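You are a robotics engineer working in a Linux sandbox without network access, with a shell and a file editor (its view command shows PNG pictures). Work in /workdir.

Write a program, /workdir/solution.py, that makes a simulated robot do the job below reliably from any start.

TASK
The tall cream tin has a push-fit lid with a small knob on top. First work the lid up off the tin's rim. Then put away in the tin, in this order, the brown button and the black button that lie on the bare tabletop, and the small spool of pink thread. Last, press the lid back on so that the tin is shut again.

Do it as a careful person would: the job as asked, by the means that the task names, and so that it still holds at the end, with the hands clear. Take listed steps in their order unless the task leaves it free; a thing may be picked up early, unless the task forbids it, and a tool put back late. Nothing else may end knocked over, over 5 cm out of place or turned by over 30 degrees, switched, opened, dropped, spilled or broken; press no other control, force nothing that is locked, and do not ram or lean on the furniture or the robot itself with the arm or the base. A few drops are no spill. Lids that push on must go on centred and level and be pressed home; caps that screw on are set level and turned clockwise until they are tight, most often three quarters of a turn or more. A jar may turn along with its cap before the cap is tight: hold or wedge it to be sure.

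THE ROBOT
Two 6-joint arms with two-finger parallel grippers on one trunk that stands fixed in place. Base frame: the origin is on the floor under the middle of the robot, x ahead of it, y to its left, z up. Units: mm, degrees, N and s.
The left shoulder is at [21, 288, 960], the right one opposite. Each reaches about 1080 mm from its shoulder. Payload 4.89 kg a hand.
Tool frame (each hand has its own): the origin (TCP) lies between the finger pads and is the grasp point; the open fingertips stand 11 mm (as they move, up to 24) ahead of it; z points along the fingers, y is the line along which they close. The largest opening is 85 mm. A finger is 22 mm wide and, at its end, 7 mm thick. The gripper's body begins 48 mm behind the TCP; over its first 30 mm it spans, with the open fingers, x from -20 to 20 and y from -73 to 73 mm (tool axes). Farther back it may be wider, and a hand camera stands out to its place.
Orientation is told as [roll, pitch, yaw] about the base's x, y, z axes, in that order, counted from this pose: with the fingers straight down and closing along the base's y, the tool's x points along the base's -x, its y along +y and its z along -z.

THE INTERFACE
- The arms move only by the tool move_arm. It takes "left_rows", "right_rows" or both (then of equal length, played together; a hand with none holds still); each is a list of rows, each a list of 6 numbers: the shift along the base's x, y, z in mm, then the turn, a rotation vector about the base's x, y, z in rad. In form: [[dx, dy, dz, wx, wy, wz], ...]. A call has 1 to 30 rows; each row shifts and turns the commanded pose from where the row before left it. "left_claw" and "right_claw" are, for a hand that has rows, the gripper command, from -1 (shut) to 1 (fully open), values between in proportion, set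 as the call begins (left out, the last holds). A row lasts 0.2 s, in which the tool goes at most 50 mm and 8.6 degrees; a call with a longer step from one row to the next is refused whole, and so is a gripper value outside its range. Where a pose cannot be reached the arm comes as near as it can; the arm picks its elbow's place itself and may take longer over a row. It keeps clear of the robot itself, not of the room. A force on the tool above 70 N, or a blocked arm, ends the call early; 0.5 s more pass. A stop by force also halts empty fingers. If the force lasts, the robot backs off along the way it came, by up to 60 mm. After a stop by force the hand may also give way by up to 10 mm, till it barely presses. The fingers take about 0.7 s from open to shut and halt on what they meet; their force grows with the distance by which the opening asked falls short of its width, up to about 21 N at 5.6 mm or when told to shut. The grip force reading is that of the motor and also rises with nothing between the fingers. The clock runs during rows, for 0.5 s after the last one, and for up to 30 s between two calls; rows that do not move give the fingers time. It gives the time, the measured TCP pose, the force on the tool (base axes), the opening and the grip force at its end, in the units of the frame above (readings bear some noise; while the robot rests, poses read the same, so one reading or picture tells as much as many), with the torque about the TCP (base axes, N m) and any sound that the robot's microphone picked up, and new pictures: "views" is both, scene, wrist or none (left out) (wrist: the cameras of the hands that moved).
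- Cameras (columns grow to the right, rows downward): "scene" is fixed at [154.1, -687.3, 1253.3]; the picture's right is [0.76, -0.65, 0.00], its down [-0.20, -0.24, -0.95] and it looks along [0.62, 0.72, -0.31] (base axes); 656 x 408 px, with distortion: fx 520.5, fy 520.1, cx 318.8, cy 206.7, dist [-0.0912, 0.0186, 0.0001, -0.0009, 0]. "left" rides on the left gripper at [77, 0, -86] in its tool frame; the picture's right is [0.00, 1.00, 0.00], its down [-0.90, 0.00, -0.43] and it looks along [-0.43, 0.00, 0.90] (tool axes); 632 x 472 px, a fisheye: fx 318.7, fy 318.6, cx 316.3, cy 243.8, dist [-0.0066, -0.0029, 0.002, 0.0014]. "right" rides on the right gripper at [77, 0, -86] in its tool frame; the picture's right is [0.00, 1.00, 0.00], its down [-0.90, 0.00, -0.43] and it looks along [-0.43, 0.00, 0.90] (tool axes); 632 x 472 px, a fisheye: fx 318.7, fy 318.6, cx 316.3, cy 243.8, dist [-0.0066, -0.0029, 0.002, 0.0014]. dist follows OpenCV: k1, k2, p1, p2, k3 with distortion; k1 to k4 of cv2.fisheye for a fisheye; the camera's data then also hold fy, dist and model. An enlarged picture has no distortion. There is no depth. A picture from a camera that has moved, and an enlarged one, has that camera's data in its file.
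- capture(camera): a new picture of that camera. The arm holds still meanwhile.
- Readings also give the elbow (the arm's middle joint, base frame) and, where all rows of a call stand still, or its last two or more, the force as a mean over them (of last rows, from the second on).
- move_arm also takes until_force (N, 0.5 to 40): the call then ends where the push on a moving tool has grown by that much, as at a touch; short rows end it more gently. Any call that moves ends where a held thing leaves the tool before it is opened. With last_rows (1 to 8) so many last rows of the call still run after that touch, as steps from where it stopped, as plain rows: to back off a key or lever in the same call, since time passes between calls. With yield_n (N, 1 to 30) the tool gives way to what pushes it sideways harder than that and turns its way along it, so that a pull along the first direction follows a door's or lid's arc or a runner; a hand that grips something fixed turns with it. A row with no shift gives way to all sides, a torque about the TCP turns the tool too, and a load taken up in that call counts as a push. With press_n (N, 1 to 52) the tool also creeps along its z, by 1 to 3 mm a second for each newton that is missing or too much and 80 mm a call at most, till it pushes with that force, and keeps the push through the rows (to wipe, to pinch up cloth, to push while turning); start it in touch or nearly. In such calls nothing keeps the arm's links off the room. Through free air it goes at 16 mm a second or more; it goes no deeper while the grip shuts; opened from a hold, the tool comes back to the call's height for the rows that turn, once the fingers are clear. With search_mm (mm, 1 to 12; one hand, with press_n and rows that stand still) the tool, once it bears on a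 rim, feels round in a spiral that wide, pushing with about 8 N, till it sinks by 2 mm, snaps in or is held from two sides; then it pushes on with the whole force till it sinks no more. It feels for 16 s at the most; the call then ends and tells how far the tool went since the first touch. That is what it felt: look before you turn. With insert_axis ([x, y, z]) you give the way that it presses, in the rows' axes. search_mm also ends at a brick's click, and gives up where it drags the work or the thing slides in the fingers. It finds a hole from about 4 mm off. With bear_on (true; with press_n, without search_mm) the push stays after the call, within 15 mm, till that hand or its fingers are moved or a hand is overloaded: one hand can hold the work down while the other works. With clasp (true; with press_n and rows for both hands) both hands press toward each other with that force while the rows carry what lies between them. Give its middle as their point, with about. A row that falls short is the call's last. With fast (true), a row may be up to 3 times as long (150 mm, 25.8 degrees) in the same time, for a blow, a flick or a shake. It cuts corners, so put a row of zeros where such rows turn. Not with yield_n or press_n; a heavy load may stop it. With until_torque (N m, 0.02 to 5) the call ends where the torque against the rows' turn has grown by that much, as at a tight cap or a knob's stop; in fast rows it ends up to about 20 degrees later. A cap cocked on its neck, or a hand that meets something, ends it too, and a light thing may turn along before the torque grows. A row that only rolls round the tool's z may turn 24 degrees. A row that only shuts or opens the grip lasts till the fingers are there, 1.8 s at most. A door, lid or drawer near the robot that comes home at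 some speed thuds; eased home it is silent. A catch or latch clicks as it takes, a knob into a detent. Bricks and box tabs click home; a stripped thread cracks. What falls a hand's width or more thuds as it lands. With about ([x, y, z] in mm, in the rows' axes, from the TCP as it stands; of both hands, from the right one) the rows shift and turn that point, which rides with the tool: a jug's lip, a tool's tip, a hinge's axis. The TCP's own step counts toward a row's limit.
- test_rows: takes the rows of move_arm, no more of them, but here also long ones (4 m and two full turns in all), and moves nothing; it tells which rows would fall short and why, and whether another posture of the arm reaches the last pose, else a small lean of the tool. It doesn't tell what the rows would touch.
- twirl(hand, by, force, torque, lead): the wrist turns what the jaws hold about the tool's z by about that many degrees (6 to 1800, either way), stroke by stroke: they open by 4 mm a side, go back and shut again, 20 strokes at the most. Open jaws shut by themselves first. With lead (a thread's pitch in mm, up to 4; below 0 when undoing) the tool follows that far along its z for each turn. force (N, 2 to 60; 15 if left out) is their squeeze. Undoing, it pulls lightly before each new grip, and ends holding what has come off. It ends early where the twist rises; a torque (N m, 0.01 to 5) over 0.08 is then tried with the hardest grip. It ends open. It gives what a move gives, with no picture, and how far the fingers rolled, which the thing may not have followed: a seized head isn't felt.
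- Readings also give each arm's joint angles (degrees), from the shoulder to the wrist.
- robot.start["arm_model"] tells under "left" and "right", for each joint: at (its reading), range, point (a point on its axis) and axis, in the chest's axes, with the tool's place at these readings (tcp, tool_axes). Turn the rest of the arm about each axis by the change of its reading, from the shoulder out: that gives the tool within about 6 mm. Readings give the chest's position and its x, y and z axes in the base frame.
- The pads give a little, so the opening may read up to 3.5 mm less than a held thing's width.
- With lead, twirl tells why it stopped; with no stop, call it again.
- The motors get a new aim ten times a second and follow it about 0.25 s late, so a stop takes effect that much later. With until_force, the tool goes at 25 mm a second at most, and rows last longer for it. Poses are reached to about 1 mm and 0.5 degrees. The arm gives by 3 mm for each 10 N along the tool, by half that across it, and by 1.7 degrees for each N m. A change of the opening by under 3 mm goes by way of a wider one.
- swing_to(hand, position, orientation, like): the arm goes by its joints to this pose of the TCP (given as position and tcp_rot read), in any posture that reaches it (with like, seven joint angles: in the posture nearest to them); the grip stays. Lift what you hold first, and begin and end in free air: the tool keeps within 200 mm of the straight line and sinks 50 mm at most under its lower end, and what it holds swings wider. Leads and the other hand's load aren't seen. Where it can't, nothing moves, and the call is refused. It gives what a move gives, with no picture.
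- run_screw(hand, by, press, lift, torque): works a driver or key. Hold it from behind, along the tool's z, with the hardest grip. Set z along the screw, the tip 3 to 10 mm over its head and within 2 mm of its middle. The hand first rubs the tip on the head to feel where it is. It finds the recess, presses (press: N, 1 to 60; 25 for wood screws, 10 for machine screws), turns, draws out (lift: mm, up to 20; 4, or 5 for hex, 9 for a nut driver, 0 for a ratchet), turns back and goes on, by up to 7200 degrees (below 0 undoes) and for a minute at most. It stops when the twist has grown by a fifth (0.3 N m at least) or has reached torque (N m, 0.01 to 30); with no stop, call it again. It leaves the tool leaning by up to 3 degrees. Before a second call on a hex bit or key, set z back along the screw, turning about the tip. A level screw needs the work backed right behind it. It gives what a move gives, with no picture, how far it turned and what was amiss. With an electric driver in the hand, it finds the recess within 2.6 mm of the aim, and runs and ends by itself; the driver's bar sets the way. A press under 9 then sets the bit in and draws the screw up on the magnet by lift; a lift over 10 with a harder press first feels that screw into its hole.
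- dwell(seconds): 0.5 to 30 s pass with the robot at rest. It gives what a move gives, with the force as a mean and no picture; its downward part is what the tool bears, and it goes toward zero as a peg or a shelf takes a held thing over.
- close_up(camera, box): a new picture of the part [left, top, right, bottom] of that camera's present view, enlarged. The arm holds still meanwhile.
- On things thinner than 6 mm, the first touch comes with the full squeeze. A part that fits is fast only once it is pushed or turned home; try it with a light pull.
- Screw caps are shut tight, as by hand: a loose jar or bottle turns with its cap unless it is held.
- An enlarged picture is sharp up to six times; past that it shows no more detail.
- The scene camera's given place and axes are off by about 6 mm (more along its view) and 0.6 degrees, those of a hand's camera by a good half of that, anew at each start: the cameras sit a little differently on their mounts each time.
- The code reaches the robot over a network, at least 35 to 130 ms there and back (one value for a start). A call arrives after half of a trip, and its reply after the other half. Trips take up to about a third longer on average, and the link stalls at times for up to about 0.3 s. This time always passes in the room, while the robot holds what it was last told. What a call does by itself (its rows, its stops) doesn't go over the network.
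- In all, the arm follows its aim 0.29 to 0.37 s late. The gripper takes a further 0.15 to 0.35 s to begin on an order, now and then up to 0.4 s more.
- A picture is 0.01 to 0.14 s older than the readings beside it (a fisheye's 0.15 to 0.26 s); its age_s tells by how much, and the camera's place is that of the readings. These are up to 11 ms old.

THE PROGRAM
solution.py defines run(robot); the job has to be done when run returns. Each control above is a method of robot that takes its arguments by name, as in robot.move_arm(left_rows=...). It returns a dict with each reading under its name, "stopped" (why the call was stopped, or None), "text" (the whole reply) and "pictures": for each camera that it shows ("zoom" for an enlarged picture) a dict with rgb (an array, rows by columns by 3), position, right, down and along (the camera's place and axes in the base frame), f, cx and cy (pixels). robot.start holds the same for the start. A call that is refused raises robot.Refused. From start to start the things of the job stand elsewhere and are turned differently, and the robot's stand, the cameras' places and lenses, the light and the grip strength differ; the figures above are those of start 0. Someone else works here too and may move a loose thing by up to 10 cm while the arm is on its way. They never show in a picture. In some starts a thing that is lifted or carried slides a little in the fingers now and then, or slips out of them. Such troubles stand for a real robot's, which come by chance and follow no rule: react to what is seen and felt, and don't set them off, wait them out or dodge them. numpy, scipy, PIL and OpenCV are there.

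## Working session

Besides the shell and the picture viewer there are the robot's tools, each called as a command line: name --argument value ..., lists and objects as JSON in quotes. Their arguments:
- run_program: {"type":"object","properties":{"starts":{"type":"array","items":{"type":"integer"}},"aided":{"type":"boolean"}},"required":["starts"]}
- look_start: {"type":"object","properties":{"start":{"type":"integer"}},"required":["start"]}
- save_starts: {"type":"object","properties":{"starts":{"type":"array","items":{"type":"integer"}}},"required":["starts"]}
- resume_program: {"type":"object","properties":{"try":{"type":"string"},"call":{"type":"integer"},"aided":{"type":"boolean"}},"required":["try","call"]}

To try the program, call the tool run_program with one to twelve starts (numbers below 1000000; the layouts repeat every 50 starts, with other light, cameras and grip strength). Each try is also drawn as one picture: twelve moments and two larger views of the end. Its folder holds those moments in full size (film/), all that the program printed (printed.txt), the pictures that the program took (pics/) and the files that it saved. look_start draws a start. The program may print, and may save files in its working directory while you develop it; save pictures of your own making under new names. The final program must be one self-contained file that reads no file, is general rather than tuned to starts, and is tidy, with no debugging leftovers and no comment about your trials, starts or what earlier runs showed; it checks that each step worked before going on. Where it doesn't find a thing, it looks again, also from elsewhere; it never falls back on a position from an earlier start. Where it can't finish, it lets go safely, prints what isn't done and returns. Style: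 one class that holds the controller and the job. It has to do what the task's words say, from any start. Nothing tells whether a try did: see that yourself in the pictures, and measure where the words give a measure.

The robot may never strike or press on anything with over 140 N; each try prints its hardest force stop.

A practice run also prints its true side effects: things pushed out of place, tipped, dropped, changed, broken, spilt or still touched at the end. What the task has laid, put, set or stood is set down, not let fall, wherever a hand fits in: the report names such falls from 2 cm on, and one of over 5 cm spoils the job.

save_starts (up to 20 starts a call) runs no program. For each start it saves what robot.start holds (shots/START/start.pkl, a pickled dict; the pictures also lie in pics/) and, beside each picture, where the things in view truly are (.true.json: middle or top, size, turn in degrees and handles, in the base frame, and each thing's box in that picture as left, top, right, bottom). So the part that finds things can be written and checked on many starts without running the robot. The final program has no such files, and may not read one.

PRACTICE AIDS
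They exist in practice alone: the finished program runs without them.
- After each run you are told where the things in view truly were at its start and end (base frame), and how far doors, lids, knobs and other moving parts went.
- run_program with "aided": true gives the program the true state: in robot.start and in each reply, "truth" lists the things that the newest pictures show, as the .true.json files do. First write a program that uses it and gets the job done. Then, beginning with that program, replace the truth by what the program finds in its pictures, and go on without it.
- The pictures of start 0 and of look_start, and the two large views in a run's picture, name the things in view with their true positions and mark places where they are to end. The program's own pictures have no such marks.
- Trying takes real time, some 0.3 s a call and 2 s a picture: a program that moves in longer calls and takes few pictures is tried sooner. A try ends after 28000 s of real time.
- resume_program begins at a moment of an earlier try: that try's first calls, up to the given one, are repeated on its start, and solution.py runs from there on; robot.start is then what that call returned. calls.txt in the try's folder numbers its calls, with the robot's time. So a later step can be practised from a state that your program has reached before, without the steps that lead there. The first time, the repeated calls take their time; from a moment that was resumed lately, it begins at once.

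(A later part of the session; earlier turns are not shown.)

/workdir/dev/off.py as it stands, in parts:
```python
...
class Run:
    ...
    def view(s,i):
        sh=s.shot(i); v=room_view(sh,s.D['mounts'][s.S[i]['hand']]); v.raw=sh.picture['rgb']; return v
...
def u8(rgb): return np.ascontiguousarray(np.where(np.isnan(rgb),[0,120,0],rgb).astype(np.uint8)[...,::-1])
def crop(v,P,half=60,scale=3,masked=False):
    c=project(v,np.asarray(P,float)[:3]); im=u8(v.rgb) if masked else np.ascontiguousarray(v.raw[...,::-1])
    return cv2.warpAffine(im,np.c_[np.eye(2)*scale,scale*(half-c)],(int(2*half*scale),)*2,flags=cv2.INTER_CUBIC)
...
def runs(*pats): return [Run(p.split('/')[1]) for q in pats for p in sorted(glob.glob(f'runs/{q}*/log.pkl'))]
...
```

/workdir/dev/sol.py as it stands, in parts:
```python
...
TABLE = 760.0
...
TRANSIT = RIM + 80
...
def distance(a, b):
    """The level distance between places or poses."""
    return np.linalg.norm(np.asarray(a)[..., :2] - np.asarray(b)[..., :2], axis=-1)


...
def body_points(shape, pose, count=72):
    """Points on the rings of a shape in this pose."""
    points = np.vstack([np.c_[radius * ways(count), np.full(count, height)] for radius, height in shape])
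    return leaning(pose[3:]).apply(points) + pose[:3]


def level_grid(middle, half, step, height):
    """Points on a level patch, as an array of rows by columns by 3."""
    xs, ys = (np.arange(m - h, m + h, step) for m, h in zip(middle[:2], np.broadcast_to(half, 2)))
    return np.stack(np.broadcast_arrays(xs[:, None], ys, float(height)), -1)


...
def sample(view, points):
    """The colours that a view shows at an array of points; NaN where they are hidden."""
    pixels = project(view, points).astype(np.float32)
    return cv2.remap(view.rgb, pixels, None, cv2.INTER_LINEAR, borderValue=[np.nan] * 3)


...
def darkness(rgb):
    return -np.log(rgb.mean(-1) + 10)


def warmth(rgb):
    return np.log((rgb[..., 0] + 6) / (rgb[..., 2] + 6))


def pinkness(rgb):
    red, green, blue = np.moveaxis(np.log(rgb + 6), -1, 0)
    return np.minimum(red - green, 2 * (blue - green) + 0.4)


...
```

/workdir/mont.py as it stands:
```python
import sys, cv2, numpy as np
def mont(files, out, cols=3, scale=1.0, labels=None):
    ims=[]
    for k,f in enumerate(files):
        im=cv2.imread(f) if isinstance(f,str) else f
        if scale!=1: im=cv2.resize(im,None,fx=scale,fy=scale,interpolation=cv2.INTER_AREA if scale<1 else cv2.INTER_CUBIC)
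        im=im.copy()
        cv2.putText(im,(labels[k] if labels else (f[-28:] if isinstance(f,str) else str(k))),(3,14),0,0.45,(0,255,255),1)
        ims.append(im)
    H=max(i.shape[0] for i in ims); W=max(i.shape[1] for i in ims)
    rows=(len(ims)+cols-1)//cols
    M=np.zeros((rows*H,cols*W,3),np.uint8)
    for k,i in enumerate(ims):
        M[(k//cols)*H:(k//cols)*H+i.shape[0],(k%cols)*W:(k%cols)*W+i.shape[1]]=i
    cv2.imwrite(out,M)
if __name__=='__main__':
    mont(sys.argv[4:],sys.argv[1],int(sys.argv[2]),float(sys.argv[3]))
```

```bash
cd /workdir; sed -n 760,1040p dev/sol.py; cat dev/x1.py; cat dev/mkx.py; cat mk.sh
```

```text
                offsets = pad_point(width, tilt, over)
                poses = hand_pose([*pose[:2], foot + height], bearing + turn, tilt, offsets)
                things, clutter = self.gaps(poses, hand_balls(opening), "tin" if name == "lid" and self.lid_on() else name)
                if name == "lid":
                    things = self.gaps(poses, hand_balls(opening), name)[0] if not self.lid_on() else 0 * things + 100
                cost = abs(tilt) + 0.03 * abs(turn) + 0.2 * width + 12 * (not self.serves_tin(hand))
                cost += 2 * np.maximum(14 - things, 0) + 60 * (things < 3) + 0.7 * np.maximum(14 - clutter, 0)
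                cost += 1000 * (~in_reach(hand, raised(poses, 20)) | (abs(turn) > 155))
                best = np.argmin(cost)
                plans.append(SimpleNamespace(name=name, hand=hand, pose=poses[best], tilt=tilt[best], offset=offsets[best],
                                             height=height, width=width, opening=opening, cost=cost[best]))
        plan = min(plans, key=lambda plan: plan.cost, default=None)
        if plan is None or plan.cost > 1000:
            raise RuntimeError(f"the {name} is out of reach")
        return plan

    def load_balls(self):
        """The hand that holds the load, and the load, as balls."""
        load = self.load
        down = tool_axes(load.pose).T @ [0, 0, -1]
        if load.name == "lid":
            rings = body_points([(46, -29), (20, -29)], np.zeros(5), 16) @ tool_axes(load.pose)
            extra = np.c_[load.offset + rings, np.full(len(rings), 10)]
        elif load.name == "spool":
            extra = [[*(load.offset + down * max(load.height - 21.5, 0)), 26]]
        else:
            extra = [[*load.offset, 12]]
        return np.vstack([hand_balls(load.width + 9), extra])

    def free_places(self, size, wanted, lift):
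        """Places on the table, the poses that bring the load there, and how cramped each place is."""
        load, table = self.load, self.table
        places = table.grid[::4, ::4].reshape(-1, 3)
        poses = hand_pose(raised(places, load.height), heading(load.hand, places), load.tilt, load.offset)
        room = np.minimum(table.edge, table.clutter + 25 * (load.name != "lid"))[::4, ::4].ravel() - size
        things, clutter = self.gaps(poses, self.load_balls())
        cost = 3 * np.maximum(wanted - room, 0) + 3 * np.maximum(40 - things, 0) + np.maximum(30 - clutter, 0)
        cost += 0.15 * distance(places, self.pose(load.hand))
        cost += 1000 * ((room < 8) | (things < 16) | (clutter < 4) | ~in_reach(load.hand, raised(poses, lift)))
        return places, poses, cost

    def plan_set_down(self):
        """The pose in which to stand the load on free table: the lid aside, a small thing for the other hand."""
        name = self.load.name
        if name == "lid":
            places, poses, cost = self.free_places(56, 45, 175)
            for other in set(ORDER) & set(self.at):
                cost += 0.3 * np.maximum(300 - distance(places, self.at[other]), 0)
        else:
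            places, poses, cost = self.free_places(14, 85, 40)
            cost += 1.5 * np.maximum(distance(places, ARM_BASE[self.tin_hand()]) - 885, 0)
        cost += np.maximum(175 - distance(places, self.at["tin"]), 0)
        if cost.min() > 1000:
            raise RuntimeError(f"there is no free place for the {name}")
        return places[np.argmin(cost)], poses[np.argmin(cost)]

    def plan_lift(self):
        """The pose beside the tin, well in from the table's edge, from which to lift the load over the rim."""
        places, poses, cost = self.free_places(14, 130, 30)
        cost += 0.8 * distance(places, self.at["tin"])
        return poses[np.argmin(cost)] if cost.min() < 1000 else self.load.pose

    def plan_release(self):
        """The deepest pose in the tin from which the fingers can let the load go."""
        hand, tin, balls = self.load.hand, self.at["tin"], self.load_balls()
        yaw = heading(hand, tin)
        shift, tilt = (values.ravel() for values in np.meshgrid(np.arange(-10, 31, 2.5), np.arange(0, 34.0)))
        poses = hand_pose(np.c_[tin[:2] + shift[:, None] * direction(yaw), 0 * shift], yaw, tilt)
        centres, radii = carried(balls, poses), balls[:, 3] + 4
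        inside = np.maximum(MOUTH[0][0] - distance(centres, tin), 0)
        lowest = RIM + np.sqrt(np.maximum(radii ** 2 - inside ** 2, 0)) - centres[..., 2]
        poses[:, 2] = np.where(inside < radii, lowest, TABLE).max(1)
        fine = in_reach(hand, raised(poses, RIM + 40 - poses[:, 2:3]))
        return poses[np.argmin(poses[:, 2] + 0.2 * tilt + 1000 * ~fine)]

    # Handling

    def pick_up(self, name, hands=tuple(SIDE)):
        """Look at a thing from above and from close by, and grip it."""
        for _ in range(8):
            plan = self.go_above(name, hands)
            if not self.recheck(plan.hand, name):
                self.search(name)
                continue
            plan, before = self.go_above(name, hands), dict(self.at)
            self.move(plan.hand, raised(plan.pose, 45), step=25)
            if self.recheck(plan.hand, name) and all(alike(self.at[other], before[other]) for other in before):
                if self.close_on(plan):
                    return
        raise RuntimeError(f"the {name} could not be picked up")

    def go_above(self, name, hands):
        plan = self.plan_grasp(name, hands)
        self.travel(plan.hand, raised(plan.pose, max(TRANSIT - plan.pose[2], 60)), plan.opening)
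        return plan

    def close_on(self, plan):
        """Lower the open fingers round a thing and shut them. False, and open again, if they don't hold it."""
        hand, name = plan.hand, plan.name
        point = [*self.at[name][:2], (self.at[name][2] if name == "lid" else TABLE) + plan.height]
        goal = hand_pose(point, plan.pose[3], plan.tilt, plan.offset)
        flat = "button" in name
        self.settle(hand, raised(goal, 8 if flat else 26), 1.2)
        met = self.touch(hand, raised(goal, -6 * flat))
        if self.pose(hand)[2] > goal[2] + (1.8 if flat else 5) and met:
            return False
        if flat:
            self.move(hand, raised(self.pose(hand), tip_reach(plan.width) - tip_reach(plan.opening) + 0.3))
        self.grip(hand, 0)
        if abs(self.width(hand) - plan.width) > (4 if name != "spool" else 22):
            self.grip(hand, plan.opening)
            return False
        plan.width = self.width(hand)
        self.load = plan
        del self.at[name]
        return True

    def carry(self, goal):
        """Take the load to just over a pose, clear of everything. False if it is lost on the way."""
        hand, balls = self.load.hand, self.load_balls()
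        start = self.pose(hand)
        for height in np.arange(max(start[2], self.load.pose[2] + 28, goal[2]), TRANSIT + 30, 5):
            way = np.linspace(start, goal, 25)
            way[:, 2] = height
            things, clutter = self.gaps(way, balls)
            if things.min() > 14 and clutter.min() > min(8, clutter[0], clutter[-1]) - 1:
                break
        self.rise(hand, height, step=20)
        if self.holds():
            self.move(hand, way[-1], step=30)
        return self.holds()

    def set_down(self):
        """Stand the load on a free place. False if it is lost on the way."""
        load = self.load
        place, goal = self.plan_set_down()
        if not self.carry(goal):
            return False
        self.move(load.hand, raised(goal, 22), step=25)
        if not self.holds():
            return False
        self.touch(load.hand, raised(goal, -6), force=2)
        self.grip(load.hand, load.opening)
        self.load = None
        self.at[load.name] = np.r_[place[:2], TABLE + 21.5 * (load.name == "spool"), 0, 0]
        return True

    def let_go(self):
        """Stand whatever is held on the table."""
        if self.holds():
            try:
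                self.set_down()
            except (RuntimeError, self.robot.Refused):
                self.touch(self.load.hand, raised(self.load.pose, 0))
                self.grip(self.load.hand, self.load.opening)

    # The steps

    def open_tin(self):
        for _ in range(5):
            self.pick_up("lid", [self.tin_hand()])
            hand = self.load.hand
            self.move(hand, raised(self.pose(hand), 8), step=2)
            self.play(hand, np.zeros((4, 6)))
            self.move(hand, raised(self.pose(hand), 18), step=5)
            if not (self.holds() and self.set_down()):
                self.search("lid", self.pose(hand))
            if not self.lid_on():
                return
        raise RuntimeError("the lid does not stay off")

    def put_away(self, name):
        hands = tuple(SIDE)
        for _ in range(8):
            self.pick_up(name, hands)
            hand = self.load.hand
            if not self.serves_tin(hand):
                if self.set_down():
                    hands = [self.tin_hand()]
                    continue
            elif self.lower_into_tin():
                return
            hands = tuple(SIDE)
            self.search(name, self.pose(hand))
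        raise RuntimeError(f"the {name} keeps slipping from the fingers")

    def lower_into_tin(self):
        """Let the load go deep in the tin. False if it is lost outside."""
        load, hand = self.load, self.load.hand
        hang = 55 if load.name == "spool" else 28
        if not self.carry(self.plan_lift()):
            return False
        for _ in range(4):
            goal, before = self.plan_release(), self.at["tin"]
            if not self.carry(raised(goal, RIM + hang + 14 - goal[2])):
                return False
            seen = self.spot("tin", [self.look(hand)], before, 125)
            if not self.holds():
                return False
            if not seen or distance(self.at["tin"], before) > 10:
                continue
            goal = self.plan_release()
            self.settle(hand, raised(goal, RIM + hang - 20 - goal[2] + 22), 1.5)
            if self.holds():
                self.touch(hand, goal)
            if self.holds() and self.pose(hand)[2] > RIM + hang - 25:
                continue
            self.grip(hand, load.width + 9)
            self.grip(hand, 0)
            if not self.holds():
                self.look_into_tin(hand)
                return True
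        raise RuntimeError(f"the {load.name} could not be lowered into the tin")

    def shut_tin(self):
        for _ in range(6):
            self.pick_up("lid", [self.tin_hand()])
            hand = self.load.hand
            if self.seat_lid() and self.press_lid(hand):
                return
            if self.holds() and self.set_down():
                continue
            self.search("lid", self.pose(hand))
        raise RuntimeError("the lid does not go on")

    def seat_lid(self):
        """Line the held lid up with the rim and push it on. False if it doesn't go on."""
        load, hand, tin = self.load, self.load.hand, self.at["tin"]
        yaw = heading(hand, tin)
        sides = [tin[:2] + 112 * direction(yaw + turn) for turn in (-100, 100)]
        side = min(sides, key=lambda side: distance(side, self.pose(hand)))
        if not self.carry(hand_pose([*side, RIM + 18 + KNOB_MIDDLE], yaw, load.tilt, load.offset)):
            return False
        view, pose = self.look(hand), self.pose(hand)
        expected = np.r_[raised(pose[:3] + tool_axes(pose) @ load.offset, -KNOB_MIDDLE), 0, 0]
        lid, share = fit_outline(view, LID, expected, slack=(3, 3, 6, 1.5, 1.5))
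        if not (self.holds() and self.spot("tin", [without(view, {"lid": lid})], tin, 125)):
            return False
        if share < 0.3 or distance(self.at["tin"], tin) > 30 or np.linalg.norm(lid[3:]) > 6:
            return False
        foot = tool_axes(pose).T @ (lid[:3] - pose[:3])
        over = hand_pose([*self.at["tin"][:2], RIM], yaw, load.tilt, foot)
        self.move(hand, raised(over, 14), step=20)
        for _ in range(6):
            if not self.settle(hand, raised(over, 4), 0.5):
                return False
            self.touch(hand, raised(over, -10), force=2)
            if not self.holds():
                return False
            if self.pose(hand)[2] < over[2] - 7:
                self.touch(hand, raised(self.pose(hand), -14), force=12)
                self.grip(hand, load.opening)
                self.load = None
                self.at["lid"] = np.r_[self.at["tin"][:2], LID_HOME, 0, 0]
                return True
            self.move(hand, raised(self.pose(hand), -1))
            self.play(hand, np.zeros((4, 6)))
            self.move(hand, raised(self.pose(hand), 5))
        return False

    def press_lid(self, hand):
        """Press on the knob with shut fingers. True if the lid then sits at its full depth."""
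        self.move(hand, raised(self.pose(hand), 30), step=15)
        if not self.recheck(hand, "lid"):
            return False
        tin, tilt = self.at["tin"], np.array(self.tilt_over_tin(hand))
        goal = hand_pose([*tin[:2], LID_HOME + KNOB_TOP + 0.5], heading(hand, tin), tilt, pad_point(0, tilt, 0.5))
        self.grip(hand, 0)
        self.settle(hand, raised(goal, 14), 1.5)
        self.touch(hand, raised(goal, -10), force=15)
        return abs(self.pose(hand)[2] - goal[2]) < 3


def run(robot):
    TinJob(robot).run()

def lid_truth(self):
    return [t for t in self.truth if t['name'] == 'lid'][0]
def go(self):
    self.verbose = True
    self.look_round(np.array([913., -280]))
    t = lid_truth(self); print(t); c = np.array(t['centre'], float); hand = 'right'
    b = heading(hand, c)
    # wall grip at the left side, tilted outward
    g = np.r_[c[:2] + 55.5 * direction(b + 90), TABLE + 44 - 8]
    off = pad_point(2, np.array(31.), 8)
    print(off)
    pose = hand_pose(g, b, 31, off)
    self.travel(hand, raised(pose, 150), 30); self.look(hand)
    self.move(hand, raised(pose, 30), step=20); self.touch(hand, pose); self.grip(hand, 0)
    self.move(hand, raised(pose, 25), step=10); self.look(hand); print(lid_truth(self))
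    place = np.array([790., -260, TABLE + 42]); b2 = heading(hand, place)
    goal = hand_pose(np.r_[place[:2] + 55.5 * direction(b2 + 90) - 8 * .515 * direction(b2), TABLE + 42 - 8 * .857], b2, 0, off)
    self.move(hand, raised(goal, 20), step=15); self.look(hand); print(lid_truth(self))
    self.touch(hand, raised(goal, -8), force=2); self.grip(hand, 24); self.move(hand, raised(goal, 60), step=15)
    self.look_round(place); print(lid_truth(self))
"""mkx.py RUN SHOT body.py : solution.py = sol + wrap, whose job is body.py's go(self), with the state of that run"""
import sys,pickle,base64,zlib; sys.path.insert(0,'dev')
from off import *
r=Run(sys.argv[1]); at=dict(r.S[int(sys.argv[2])]['at'])
a0=true_at(r.D['truth']); a0['lid']=np.r_[a0['tin'][:2],LID_HOME,0,0]
t=map_table([without(r.view(i),a0) for i in range(8)])
blob=base64.b64encode(zlib.compress(pickle.dumps(({k:v.tolist() for k,v in r.D['mounts'].items()},{k:v.tolist() for k,v in at.items()},np.minimum(t.edge,255).astype('u1').tobytes(),np.minimum(t.clutter,255).astype('u1').tobytes())))).decode()
src=open('dev/sol.py').read()+f"VERBOSE = {sys.argv[4].split() if len(sys.argv)>4 else []}; CHEAT = 0\n"+open('dev/wrap.py').read()+open(sys.argv[3]).read()+f'''
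import base64, zlib
def _run(self):
    m, at, e, c = pickle.loads(zlib.decompress(base64.b64decode("{blob}")))
    self.mounts = {{k: np.array(v) for k, v in m.items()}}; self.at = {{k: np.array(v) for k, v in at.items()}}
    g = level_grid(WORK_MIDDLE, WORK_HALF, 3, TABLE); f = lambda b: np.frombuffer(b, 'u1').reshape(g.shape[:2]) * 1.0
    self.table = SimpleNamespace(grid=g, edge=f(e), clutter=f(c))
    go(self); print('end')
Dev.run = _run
'''
open('solution.py','w').write(src); compile(src,'s','exec')
#!/bin/bash
# build the development version: mk.sh "seat_lid press_lid"
cd /workdir; (cat dev/sol.py; echo "VERBOSE = '$1'.split(); CHEAT = ${2:-0}"; cat dev/wrap.py) > solution.py; python3 -m py_compile solution.py
```

```bash
cd /workdir; cat dev/wrap.py; cat dev/off.py; cat runs/015_start5/trace.txt; ls runs/015_start5 runs/015_start5/pics
```

```text
# ---- development wrapper
import pickle, time, traceback
np.set_printoptions(precision=1, suppress=True, linewidth=220)
LOG = dict(shots=[], events=[])
def short(v):
    if isinstance(v, SimpleNamespace): return {k: short(x) for k, x in vars(v).items() if k in ('name','hand','pose','tilt','width','cost')}
    if isinstance(v, np.ndarray): return str(np.round(v, 1))
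    if isinstance(v, (list, tuple)): return [short(x) for x in v][:3]
    if isinstance(v, float): return round(float(v), 1)
    return v
class Dev(TinJob):
    truth = []; depth = 0; calls = 0
    def say(self, *a): print(f"{self.calls:3d} {self.reading['time_s']:6.1f} " + ' ' * self.depth, *a)
    def play(self, hand, rows, width=None, **o):
        ok = super().play(hand, rows, width, **o); r = self.reading; self.calls += 1 + (len(rows) - 1) // 30
        if r.get('heard') or (r['stopped'] and ('until_force' not in o or 'the held' in r['stopped'])) or self.verbose:
            self.say('  .', hand[0], np.round(rows.sum(0)[:3], 1), self.pose(hand), 'w', self.width(hand), 'F', r.get(hand + '_mean force', r[hand + '_force']), 'T', r[hand + '_torque'], (r['stopped'] or '')[:40], r.get('heard', ''))
        return ok
    verbose = False
    def shoot(self, hand):
        self.play(hand, np.zeros((1, 6))); o = self.robot.capture(camera=hand); self.calls += 1
        s = SimpleNamespace(picture=o['pictures'][hand], pose=self.pose(hand), width=self.width(hand))
        self.truth = o.get('truth') or []
        LOG['shots'].append(dict(hand=hand, picture=s.picture, pose=s.pose, width=s.width, truth=self.truth, at=dict(self.at), call=self.calls, load=self.load and vars(self.load)))
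        return s
    def spot(self, name, views, *a):
        ok = super().spot(name, views, *a); msg = ''
        key = {'tin': 'button tin', 'lid': 'lid', 'spool': 'thread spool'}.get(name, 'button')
        T = [t for t in self.truth if t['name'] == key]
        if ok:
            msg = str(self.at[name])
            if T:
                t = min(T, key=lambda t: distance(t['centre'], self.at[name])); e = self.at[name][:2] - t['centre'][:2]
                msg += f" err {e} tz {t['centre'][2]} tilt {t['tilt']}" + (' BIGERR' if np.linalg.norm(e) > 6 else '')
        else: msg = ('MISS ' if name not in self.at or facing(views, self.at[name]) else 'unseen ') + str([t['centre'] for t in T])
        if CHEAT and (not ok or 'BIGERR' in msg):
            if 'button' in name:
                T = [t for t in T if distance(t['centre'], self.at['tin']) > 50]
                ref = self.robot.start['truth'][1 + ORDER.index(name)]['centre']
                T = sorted(T, key=lambda t: distance(t['centre'], ref))
            if T:
                c = T[0]['centre']; ok = True
                self.at[name] = np.r_[c[:2], c[2] - 22 if name == 'lid' else TABLE + 21.5 * (name == 'spool'), 0, 0]
                if name == 'lid' and self.lid_on(): self.at['tin'] = np.r_[c[:2], TABLE, 0, 0]
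        self.say('  spot', f"#{len(LOG['shots']) - 1}x{len(views)}", name, msg)
        return ok
def traced(name, verbose=False):
    def f(self, *a, **k):
        if not name.startswith('plan'): self.say(name, short(a) if a else '')
        self.depth += 1; old = self.verbose; self.verbose = verbose or (old and name in ('carry',))
        try: r = getattr(TinJob, name)(self, *a, **k)
        finally: self.depth -= 1; self.verbose = old
        if r is False or name.startswith('plan'): self.say(name, '->', short(r))
        return r
    setattr(Dev, name, f)
for n in 'survey search open_tin put_away pick_up close_on plan_grasp plan_set_down plan_release plan_lift set_down lower_into_tin shut_tin seat_lid press_lid'.split():
    if hasattr(TinJob, n): traced(n, n in VERBOSE)
_fit = fit_outline
def fit_outline(view, shape, pose, *a, **k):
    r = _fit(view, shape, pose, *a, **k)
    if shape is LID and 'slack' in k: print('      lid fit', np.round(r[0] - pose, 1), round(r[1], 2), 'at', r[0][:3], [(t['centre'], t['tilt']) for t in JOB.truth if t['name'] == 'lid'])
    return r
def run(robot):
    global JOB
    import io, contextlib
    JOB = j = Dev(robot); buf = io.StringIO()
    with contextlib.redirect_stdout(buf):
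        try: j.run()
        except Exception: print(traceback.format_exc())
    text = buf.getvalue(); open('trace.txt', 'w').write(text)
    LOG['mounts'] = j.mounts; LOG['truth'] = robot.start.get('truth')
    for s in LOG['shots']: s['picture'] = {**s['picture'], 'rgb': cv2.imencode('.png', s['picture']['rgb'])[1]}
    pickle.dump(LOG, open('log.pkl', 'wb'))
    print('slips', text.count('the held'), 'searches', text.count(' search '), 'seats', text.count('seat_lid \n'), 'BIGERR', text.count('BIGERR'), 'MISS', text.count('MISS'), 't', j.reading['time_s'], text.strip().splitlines()[-1][:150])
import sys,pickle,glob,time,warnings; sys.path[:0]=['dev','.']
warnings.simplefilter('ignore')
import sol
from sol import *
from mont import mont
np.set_printoptions(precision=2,suppress=True,linewidth=200)
class Run:
    def __init__(s,name):
        s.name=name; s.D=pickle.load(open(glob.glob(f'runs/{name}*/log.pkl')[0] if '_' not in name else f'runs/{name}/log.pkl','rb')); s.S=s.D['shots']; s.c={}
    def shot(s,i):
        e=s.S[i]; p=dict(e['picture']); p['rgb']=cv2.imdecode(p['rgb'],1); return SimpleNamespace(picture=p,pose=e['pose'],width=e['width'])
    def view(s,i):
        sh=s.shot(i); v=room_view(sh,s.D['mounts'][s.S[i]['hand']]); v.raw=sh.picture['rgb']; return v
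    def job(s,i):
        j=TinJob(SimpleNamespace(start={})); j.at=dict(s.S[i]['at']); return j
    def true(s,i,name): return [np.array(t['centre'],float) for t in s.S[i]['truth'] if t['name']==name]
def u8(rgb): return np.ascontiguousarray(np.where(np.isnan(rgb),[0,120,0],rgb).astype(np.uint8)[...,::-1])
def crop(v,P,half=60,scale=3,masked=False):
    c=project(v,np.asarray(P,float)[:3]); im=u8(v.rgb) if masked else np.ascontiguousarray(v.raw[...,::-1])
    return cv2.warpAffine(im,np.c_[np.eye(2)*scale,scale*(half-c)],(int(2*half*scale),)*2,flags=cv2.INTER_CUBIC)
def draw(v,shape,p,half,scale,masked=False):
    m=np.r_[p[:2],p[2]+shape[0][1]]; c=project(v,m); im=crop(v,m,half,scale,masked)
    P=body_points(shape,p); z=p[2]; rays=P-v.eye; flat=v.eye+rays*(z-v.eye[2])/rays[:,2:]; O=flat[np.argmax(flat[:,:2]@ways(72).T,0)]
    for u in (project(v,O)-c+half)*scale: cv2.circle(im,tuple(np.round(u).astype(int)),1,(0,0,255),-1)
    return im
def runs(*pats): return [Run(p.split('/')[1]) for q in pats for p in sorted(glob.glob(f'runs/{q}*/log.pkl'))]
def true_at(truth):
    """poses by name from a truth list"""
    at={}
    for t in truth:
        c=np.array(t['centre'],float)
        if t['name']=='button tin': at['tin']=np.r_[c[:2],TABLE,0,0]
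        if t['name']=='lid': at['lid']=np.r_[c[:2],c[2]-22,0,0]
        if t['name']=='thread spool': at['spool']=np.r_[c,0,0]
    return at
  1   58.3    . r [ 0.   0.  62.3] [ 913.8 -281.7  974.5    9.3   -0.1   -0.2] w 0.0 F [-0.2, -0.3, -1.2] T [0.0, 0.02, 0.01]  
  2   60.6    . r [-0.8  1.7 30.5] [ 912.8 -278.3 1005.8  -50.7    0.8    0.4] w 85.3 F [-0.3, 1.6, 0.3] T [-0.02, -0.02, 0.0]  
  3   61.5    . r [0. 0. 0.] [ 912.7 -278.4 1005.5  -50.6    0.9    0.3] w 85.3 F [-0.1, 0.22, 0.03] T [0.02, 0.04, -0.01]  
  5   65.4    . r [ 0.3 -1.6 -0.5] [ 912.9 -279.9 1006.1   69.4    0.9    0.4] w 85.3 F [-0.1, -1.0, 0.3] T [-0.01, -0.02, 0.0]  
  6   66.3    . r [0. 0. 0.] [ 912.9 -279.6 1006.2   69.2    0.9    0.4] w 85.3 F [0.25, -0.38, -0.31] T [0.05, -0.03, 0.02]  
{'name': 'lid', 'centre': [907.0, -202.0, 782.0], 'size': [112.0, 112.0, 44.0], 'yaw': 167.0, 'tilt': 180, 'foot_top_z': [760.0, 804.0], 'handles': [[907.0, -202.0, 764.0]]}
[ 4.   0.  18.8]
  8   68.6    . r [-25.8 129.8 -42. ] [ 887.8 -149.6  964.5   14.3   30.     7.5] w 30.0 F [0.2, 0.3, 0.3] T [-0.01, -0.01, 0.04]  
  9   69.4    . r [0. 0. 0.] [ 887.8 -149.7  964.2   14.5   29.9    7.6] w 30.0 F [-0.13, 0.2, -0.34] T [-0.03, -0.03, 0.04]  
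 11   71.4    . r [  -0.7   -0.1 -120. ] [ 886.6 -150.8  844.6   14.4   30.3    7.9] w 30.0 F [-0.4, -0.3, 0.4] T [0.0, -0.01, -0.02]  
 12   73.6    . r [  0.5   1.  -30.4] [ 887.7 -149.   814.2   14.4   29.8    7.9] w 30.0 F [-0.5, 0.4, 1.0] T [0.0, -0.01, 0.02]  
 13   75.7    . r [0. 0. 0.] [ 887.8 -149.1  814.1   14.5   29.7    7.5] w 2.5 F [-0.04, 0.16, -0.02] T [0.0, 0.01, -0.01]  
 14   76.9    . r [-0.7 -0.7 25.1] [ 887.6 -150.1  838.7   14.4   30.2    8. ] w 2.5 F [-0.2, 0.2, -0.4] T [0.07, 0.01, 0.01]  
 15   77.8    . r [0. 0. 0.] [ 887.6 -150.1  838.4   14.4   30.2    8. ] w 2.5 F [0.03, -0.04, -0.64] T [0.0, 0.02, 0.01]  
{'name': 'lid', 'centre': [910.0, -201.0, 806.0], 'size': [112.0, 112.0, 44.0], 'yaw': 170.0, 'tilt': 178, 'foot_top_z': [782.0, 831.0], 'handles': [[910.0, -201.0, 789.0]]}
 17   80.3    . r [-109.6  -55.7   -4.4] [ 776.8 -206.1  834.7   12.3   -0.2   -0.2] w 2.5 F [-0.4, 0.0, -0.7] T [0.04, 0.02, 0.0]  
 18   81.2    . r [0. 0. 0.] [ 777.1 -205.8  834.8   12.3   -0.1   -0.2] w 2.5 F [0.01, -0.09, -0.36] T [0.0, 0.01, -0.02]  
{'name': 'lid', 'centre': [780.0, -261.0, 803.0], 'size': [112.0, 112.0, 44.0], 'yaw': 164.0, 'tilt': 149, 'foot_top_z': [746.0, 861.0], 'handles': [[771.0, -264.0, 788.0]]}
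 20   83.6    . r [  0.9  -0.  -28.8] [ 778.4 -205.8  813.7   12.3   -0.1   -0.2] w 2.5 F [0.1, 0.2, 0.2] T [-0.01, -0.03, 0.02] stopped in row 8 (right hand): the force 
 21   85.4    . r [0. 0. 0.] [ 778.3 -205.8  813.7   12.3   -0.1   -0.2] w 23.9 F [0.22, 0.1, -0.06] T [0.01, 0.05, 0.02]  
 22   87.1    . r [-0.3 -0.  60.3] [ 776.9 -205.7  874.1   12.3    0.     0.3] w 23.9 F [0.0, 0.0, -1.2] T [0.01, -0.02, 0.01]  
 23   88.5    . r [  0.    0.  100.9] [ 777.6 -206.7  974.4   12.3    0.     0.3] w 23.9 F [-0.9, -0.1, -0.2] T [0.01, 0.02, -0.03]  
 24   90.8    . r [ 12.4 -53.3  30.6] [ 789.8 -259.5 1005.2  -47.6    0.2   -0.1] w 85.2 F [0.1, -0.6, 0.2] T [0.01, 0.0, 0.0]  
 25   91.7    . r [0. 0. 0.] [ 789.8 -259.5 1005.2  -47.5    0.2   -0.1] w 85.2 F [-0.19, 0.16, 0.03] T [0.0, -0.01, 0.02]  
 27   95.4    . r [ 0.2 -0.5 -0.2] [ 789.4 -259.1 1005.2   72.4    0.2   -0.1] w 85.2 F [-0.2, 0.0, -0.1] T [-0.01, -0.02, 0.04]  
 28   96.2    . r [0. 0. 0.] [ 789.4 -259.  1005.2   72.4    0.2   -0.1] w 85.2 F [-0.22, 0.07, 0.03] T [-0.01, 0.02, -0.03]  
{'name': 'lid', 'centre': [782.0, -262.0, 783.0], 'size': [112.0, 112.0, 44.0], 'yaw': 165.0, 'tilt': 149, 'foot_top_z': [725.0, 840.0], 'handles': [[773.0, -265.0, 768.0]]}
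end
runs/015_start5:
calls.txt
film
film.png
log.pkl
pics
printed.txt
solution.py
trace.txt

runs/015_start5/pics:
058_right.json
058_right.png
062_right.json
062_right.png
065_right.json
065_right.png
073_right.json
073_right.png
076_right.json
076_right.png
085_right.json
085_right.png
089_right.json
089_right.png
```

```bash
cd /workdir; cat dev/t12.py; python3 dev/t12.py 015_start5 0 1 2 3 4 5 6
```

```text
from off import *
r=Run(sys.argv[1]); I=[int(a) for a in sys.argv[2:]]
mont([np.ascontiguousarray(r.view(i).raw[...,::-1]) for i in I],'view/a.jpg',2 if len(I)<5 else 3,1 if len(I)<5 else .8,[str(i) for i in I])
```

View /workdir/view/a.jpg

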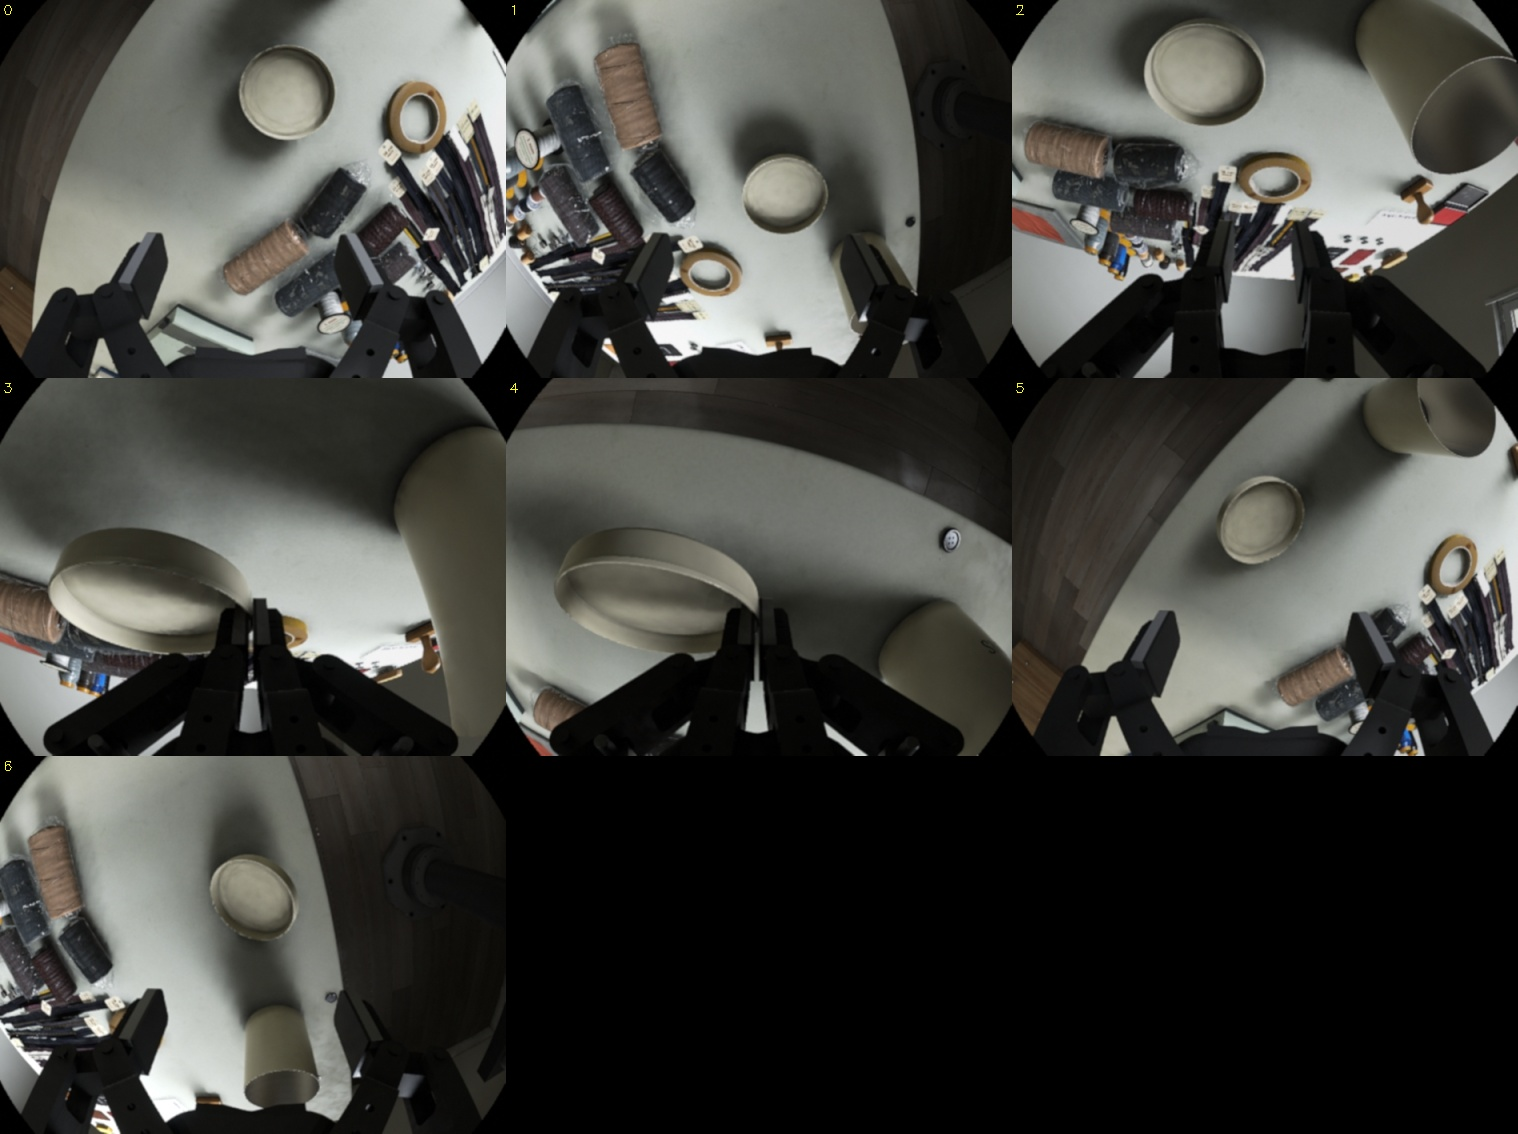

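```bash
cd /workdir; cat > dev/t17.py <<'E'
from off import *
ims=[];lab=[]
for r in runs(*sys.argv[1:]):
    for i,s in enumerate(r.S):
        if 'tin' not in s['at'] or s['load']: continue
        tin=s['at']['tin']
        if abs(s['pose'][2]-(TRANSIT+75+86.5))<200 and s['width']>80:
            v=r.view(i)
            if distance(v.eye,tin)<15 and not('lid' in s['at'] and s['at']['lid'][2]>870):
                g=level_grid(tin,60,.8,TABLE+3); rgb=sample(v,g); inside=distance(g,tin)<47
                med=np.nanmedian(rgb[inside],0)
                d=darkness(rgb)-darkness(med); w=warmth(rgb)-warmth(med); p=pinkness(rgb)-pinkness(med)
                m=((d>0.35)|(p>0.15))&inside
                im=u8(rgb*150/med.mean().clip(1)*1.0 if 0 else np.clip(rgb*130/med.mean(),0,255)); im2=im.copy(); im2[m]=(0,0,255)
                ims.append(np.hstack([im,im2])); lab.append(f"{r.name[9:]}:{i} {int(m.sum()*.64)} m{int(med.mean())}")
print(len(ims))
mont(ims,'view/a.jpg',6,.85,lab)
E
PYTHONPATH=dev python3 dev/t17.py 014; grep -h "spot.* tin " runs/01[34]*/trace.txt | grep -c BIGERR
```

```text
0Traceback (most recent call last):
  File "/workdir/dev/t17.py", line 1, in <module>
    from off import *
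  File "/workdir/dev/off.py", line 3, in <module>
    import sol
  File "/workdir/dev/sol.py", line 8, in <module>
    import cv2
ModuleNotFoundError: No module named 'cv2'
```

View /workdir/view/a.jpg

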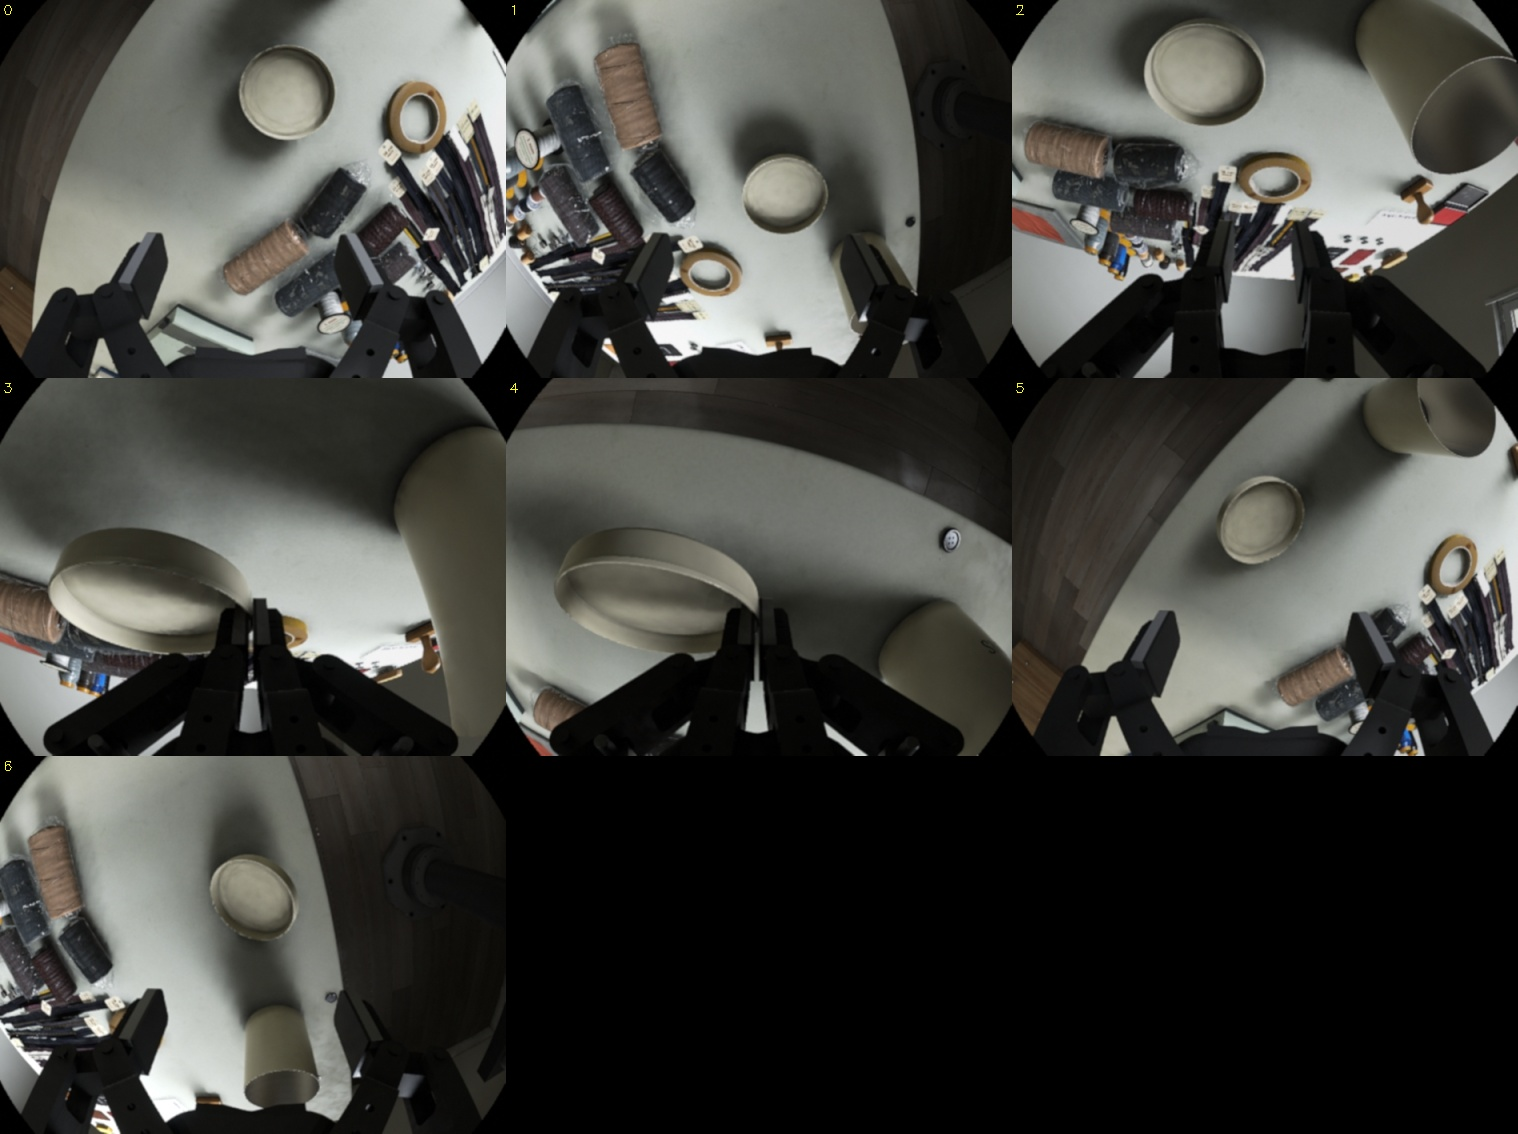

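```bash
cd /workdir; python3 dev/t17.py 014; cat dev/ed.py; cat mont.py
```

```text
30
def edit(pairs,f='/workdir/dev/sol.py'):
    s=open(f).read()
    for a,b in pairs:
        assert s.count(a)==1,(s.count(a),a)
        s=s.replace(a,b)
    open(f,'w').write(s)
def swap(start,end,new,f='/workdir/dev/sol.py'):
    s=open(f).read(); assert s.count(start)==1,start
    a=s.index(start); b=s.index(end,a+1); open(f,'w').write(s[:a]+new+s[b:])
import sys, cv2, numpy as np
def mont(files, out, cols=3, scale=1.0, labels=None):
    ims=[]
    for k,f in enumerate(files):
        im=cv2.imread(f) if isinstance(f,str) else f
        if scale!=1: im=cv2.resize(im,None,fx=scale,fy=scale,interpolation=cv2.INTER_AREA if scale<1 else cv2.INTER_CUBIC)
        im=im.copy()
        cv2.putText(im,(labels[k] if labels else (f[-28:] if isinstance(f,str) else str(k))),(3,14),0,0.45,(0,255,255),1)
        ims.append(im)
    H=max(i.shape[0] for i in ims); W=max(i.shape[1] for i in ims)
    rows=(len(ims)+cols-1)//cols
    M=np.zeros((rows*H,cols*W,3),np.uint8)
    for k,i in enumerate(ims):
        M[(k//cols)*H:(k//cols)*H+i.shape[0],(k%cols)*W:(k%cols)*W+i.shape[1]]=i
    cv2.imwrite(out,M)
if __name__=='__main__':
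    mont(sys.argv[4:],sys.argv[1],int(sys.argv[2]),float(sys.argv[3]))
```

View /workdir/view/a.jpg

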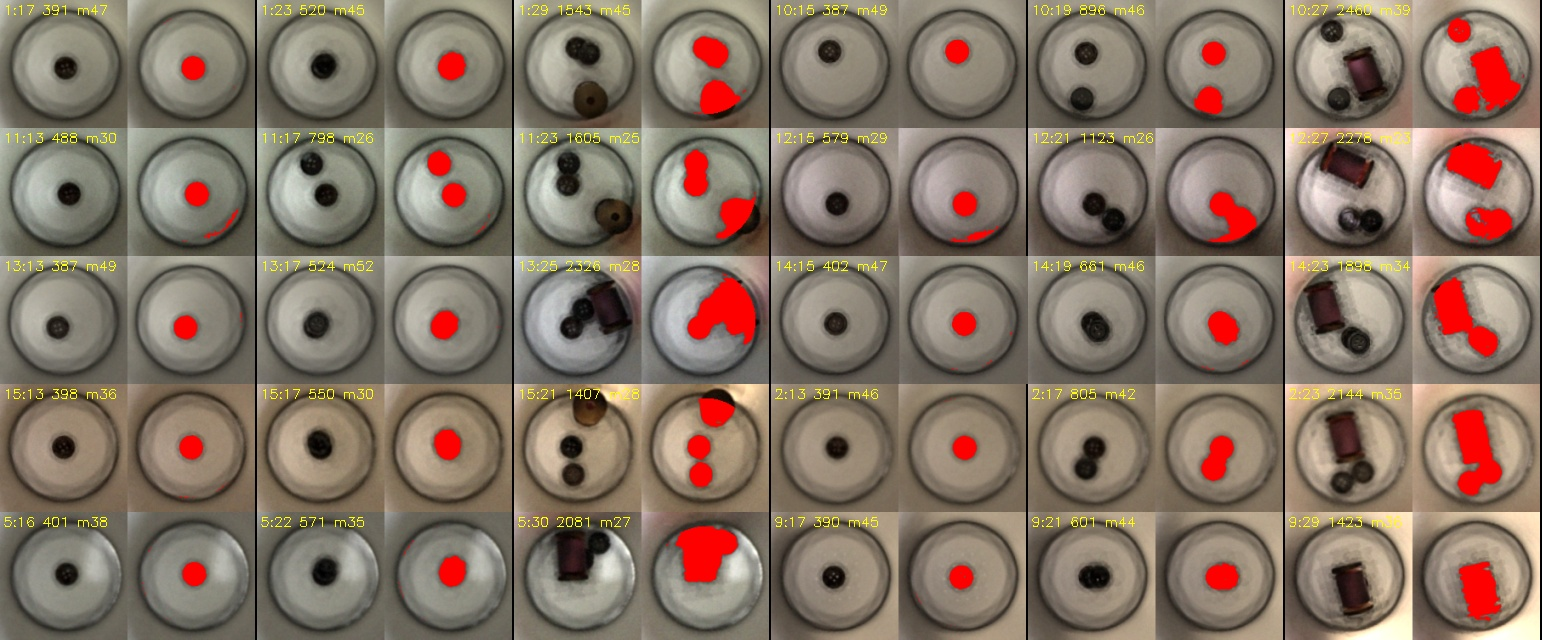

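```bash
cd /workdir; cat > dev/t18.py <<'E'
from off import *
ims=[];lab=[]
for r in runs(*sys.argv[1:]):
    for i,s in enumerate(r.S):
        L=[t for t in s['truth'] if t['name']=='lid']
        if not L or s['load'] or L[0]['centre'][2]>790: continue
        v=r.view(i); c=np.array(L[0]['centre']); p=np.r_[c[:2],TABLE,0,0]
        if distance(v.eye,p)>130 or v.eye[2]<1020: continue
        a=sample(v,np.array([body_points([(q,25)],p) for q in (25,35,42)])); b=sample(v,np.array([body_points([(q,0)],p) for q in (85,95)]))
        print(r.name,i,np.round([np.nanmedian(warmth(a))-np.nanmedian(warmth(b)),np.nanmedian(darkness(a))-np.nanmedian(darkness(b))],2),np.nanmedian(a,(0,1)),np.nanmedian(b,(0,1)))
        ims.append(crop(v,c,110,.9)); lab.append(r.name); break
mont(ims,'view/a.jpg',8,1,lab)
E
python3 dev/t18.py 013 014
```

```text
013_start0 33 [ 0.08 -0.63] [138.59 121.71 103.66] [67.2 59.2 54. ]
013_start3 23 [ 0.02 -0.06] [254.44 253.74 234.01] [239.25 236.96 224.85]
013_start7 19 [ 0.08 -0.04] [208.22 192.99 169.24] [193.75 185.38 170.27]
013_start8 21 [ 0.04 -0.11] [230.83 237.82 221.88] [199.75 211.84 201.73]
014_start1 30 [0.12 0.28] [128.9  124.96 106.17] [166.29 168.98 154.33]
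014_start10 28 [0.12 0.16] [142.27 133.32 112.59] [159.91 156.63 143.64]
014_start11 24 [0.11 0.16] [135.45 136.98 119.44] [154.48 162.14 151.16]
014_start12 28 [0.11 0.29] [109.83  99.96  90.91] [142.27 137.16 131.32]
014_start13 26 [ 0.1  -0.06] [161.68 159.61 148.41] [143.29 148.68 147.28]
014_start14 24 [0.12 0.09] [147.09 137.47 118.43] [153.27 151.44 140.43]
014_start15 22 [ 0.07 -0.44] [134.56 117.86  95.48] [79.77 72.78 59.93]
014_start2 24 [ 0.06 -0.09] [230.91 211.89 178.8 ] [205.47 190.82 169.27]
014_start4 22 [ 0.05 -0.14] [230.56 222.84 207.89] [196.18 193.77 183.66]
014_start5 10 [ 0.09 -0.44] [160.78 158.78 141.17] [95.65 98.9  90.71]
014_start6 30 [0.12 0.35] [135.88 129.95 114.49] [186.62 186.52 177.6 ]
014_start9 30 [0.1  0.12] [124.   110.42  92.28] [135.55 126.24 110.64]
```

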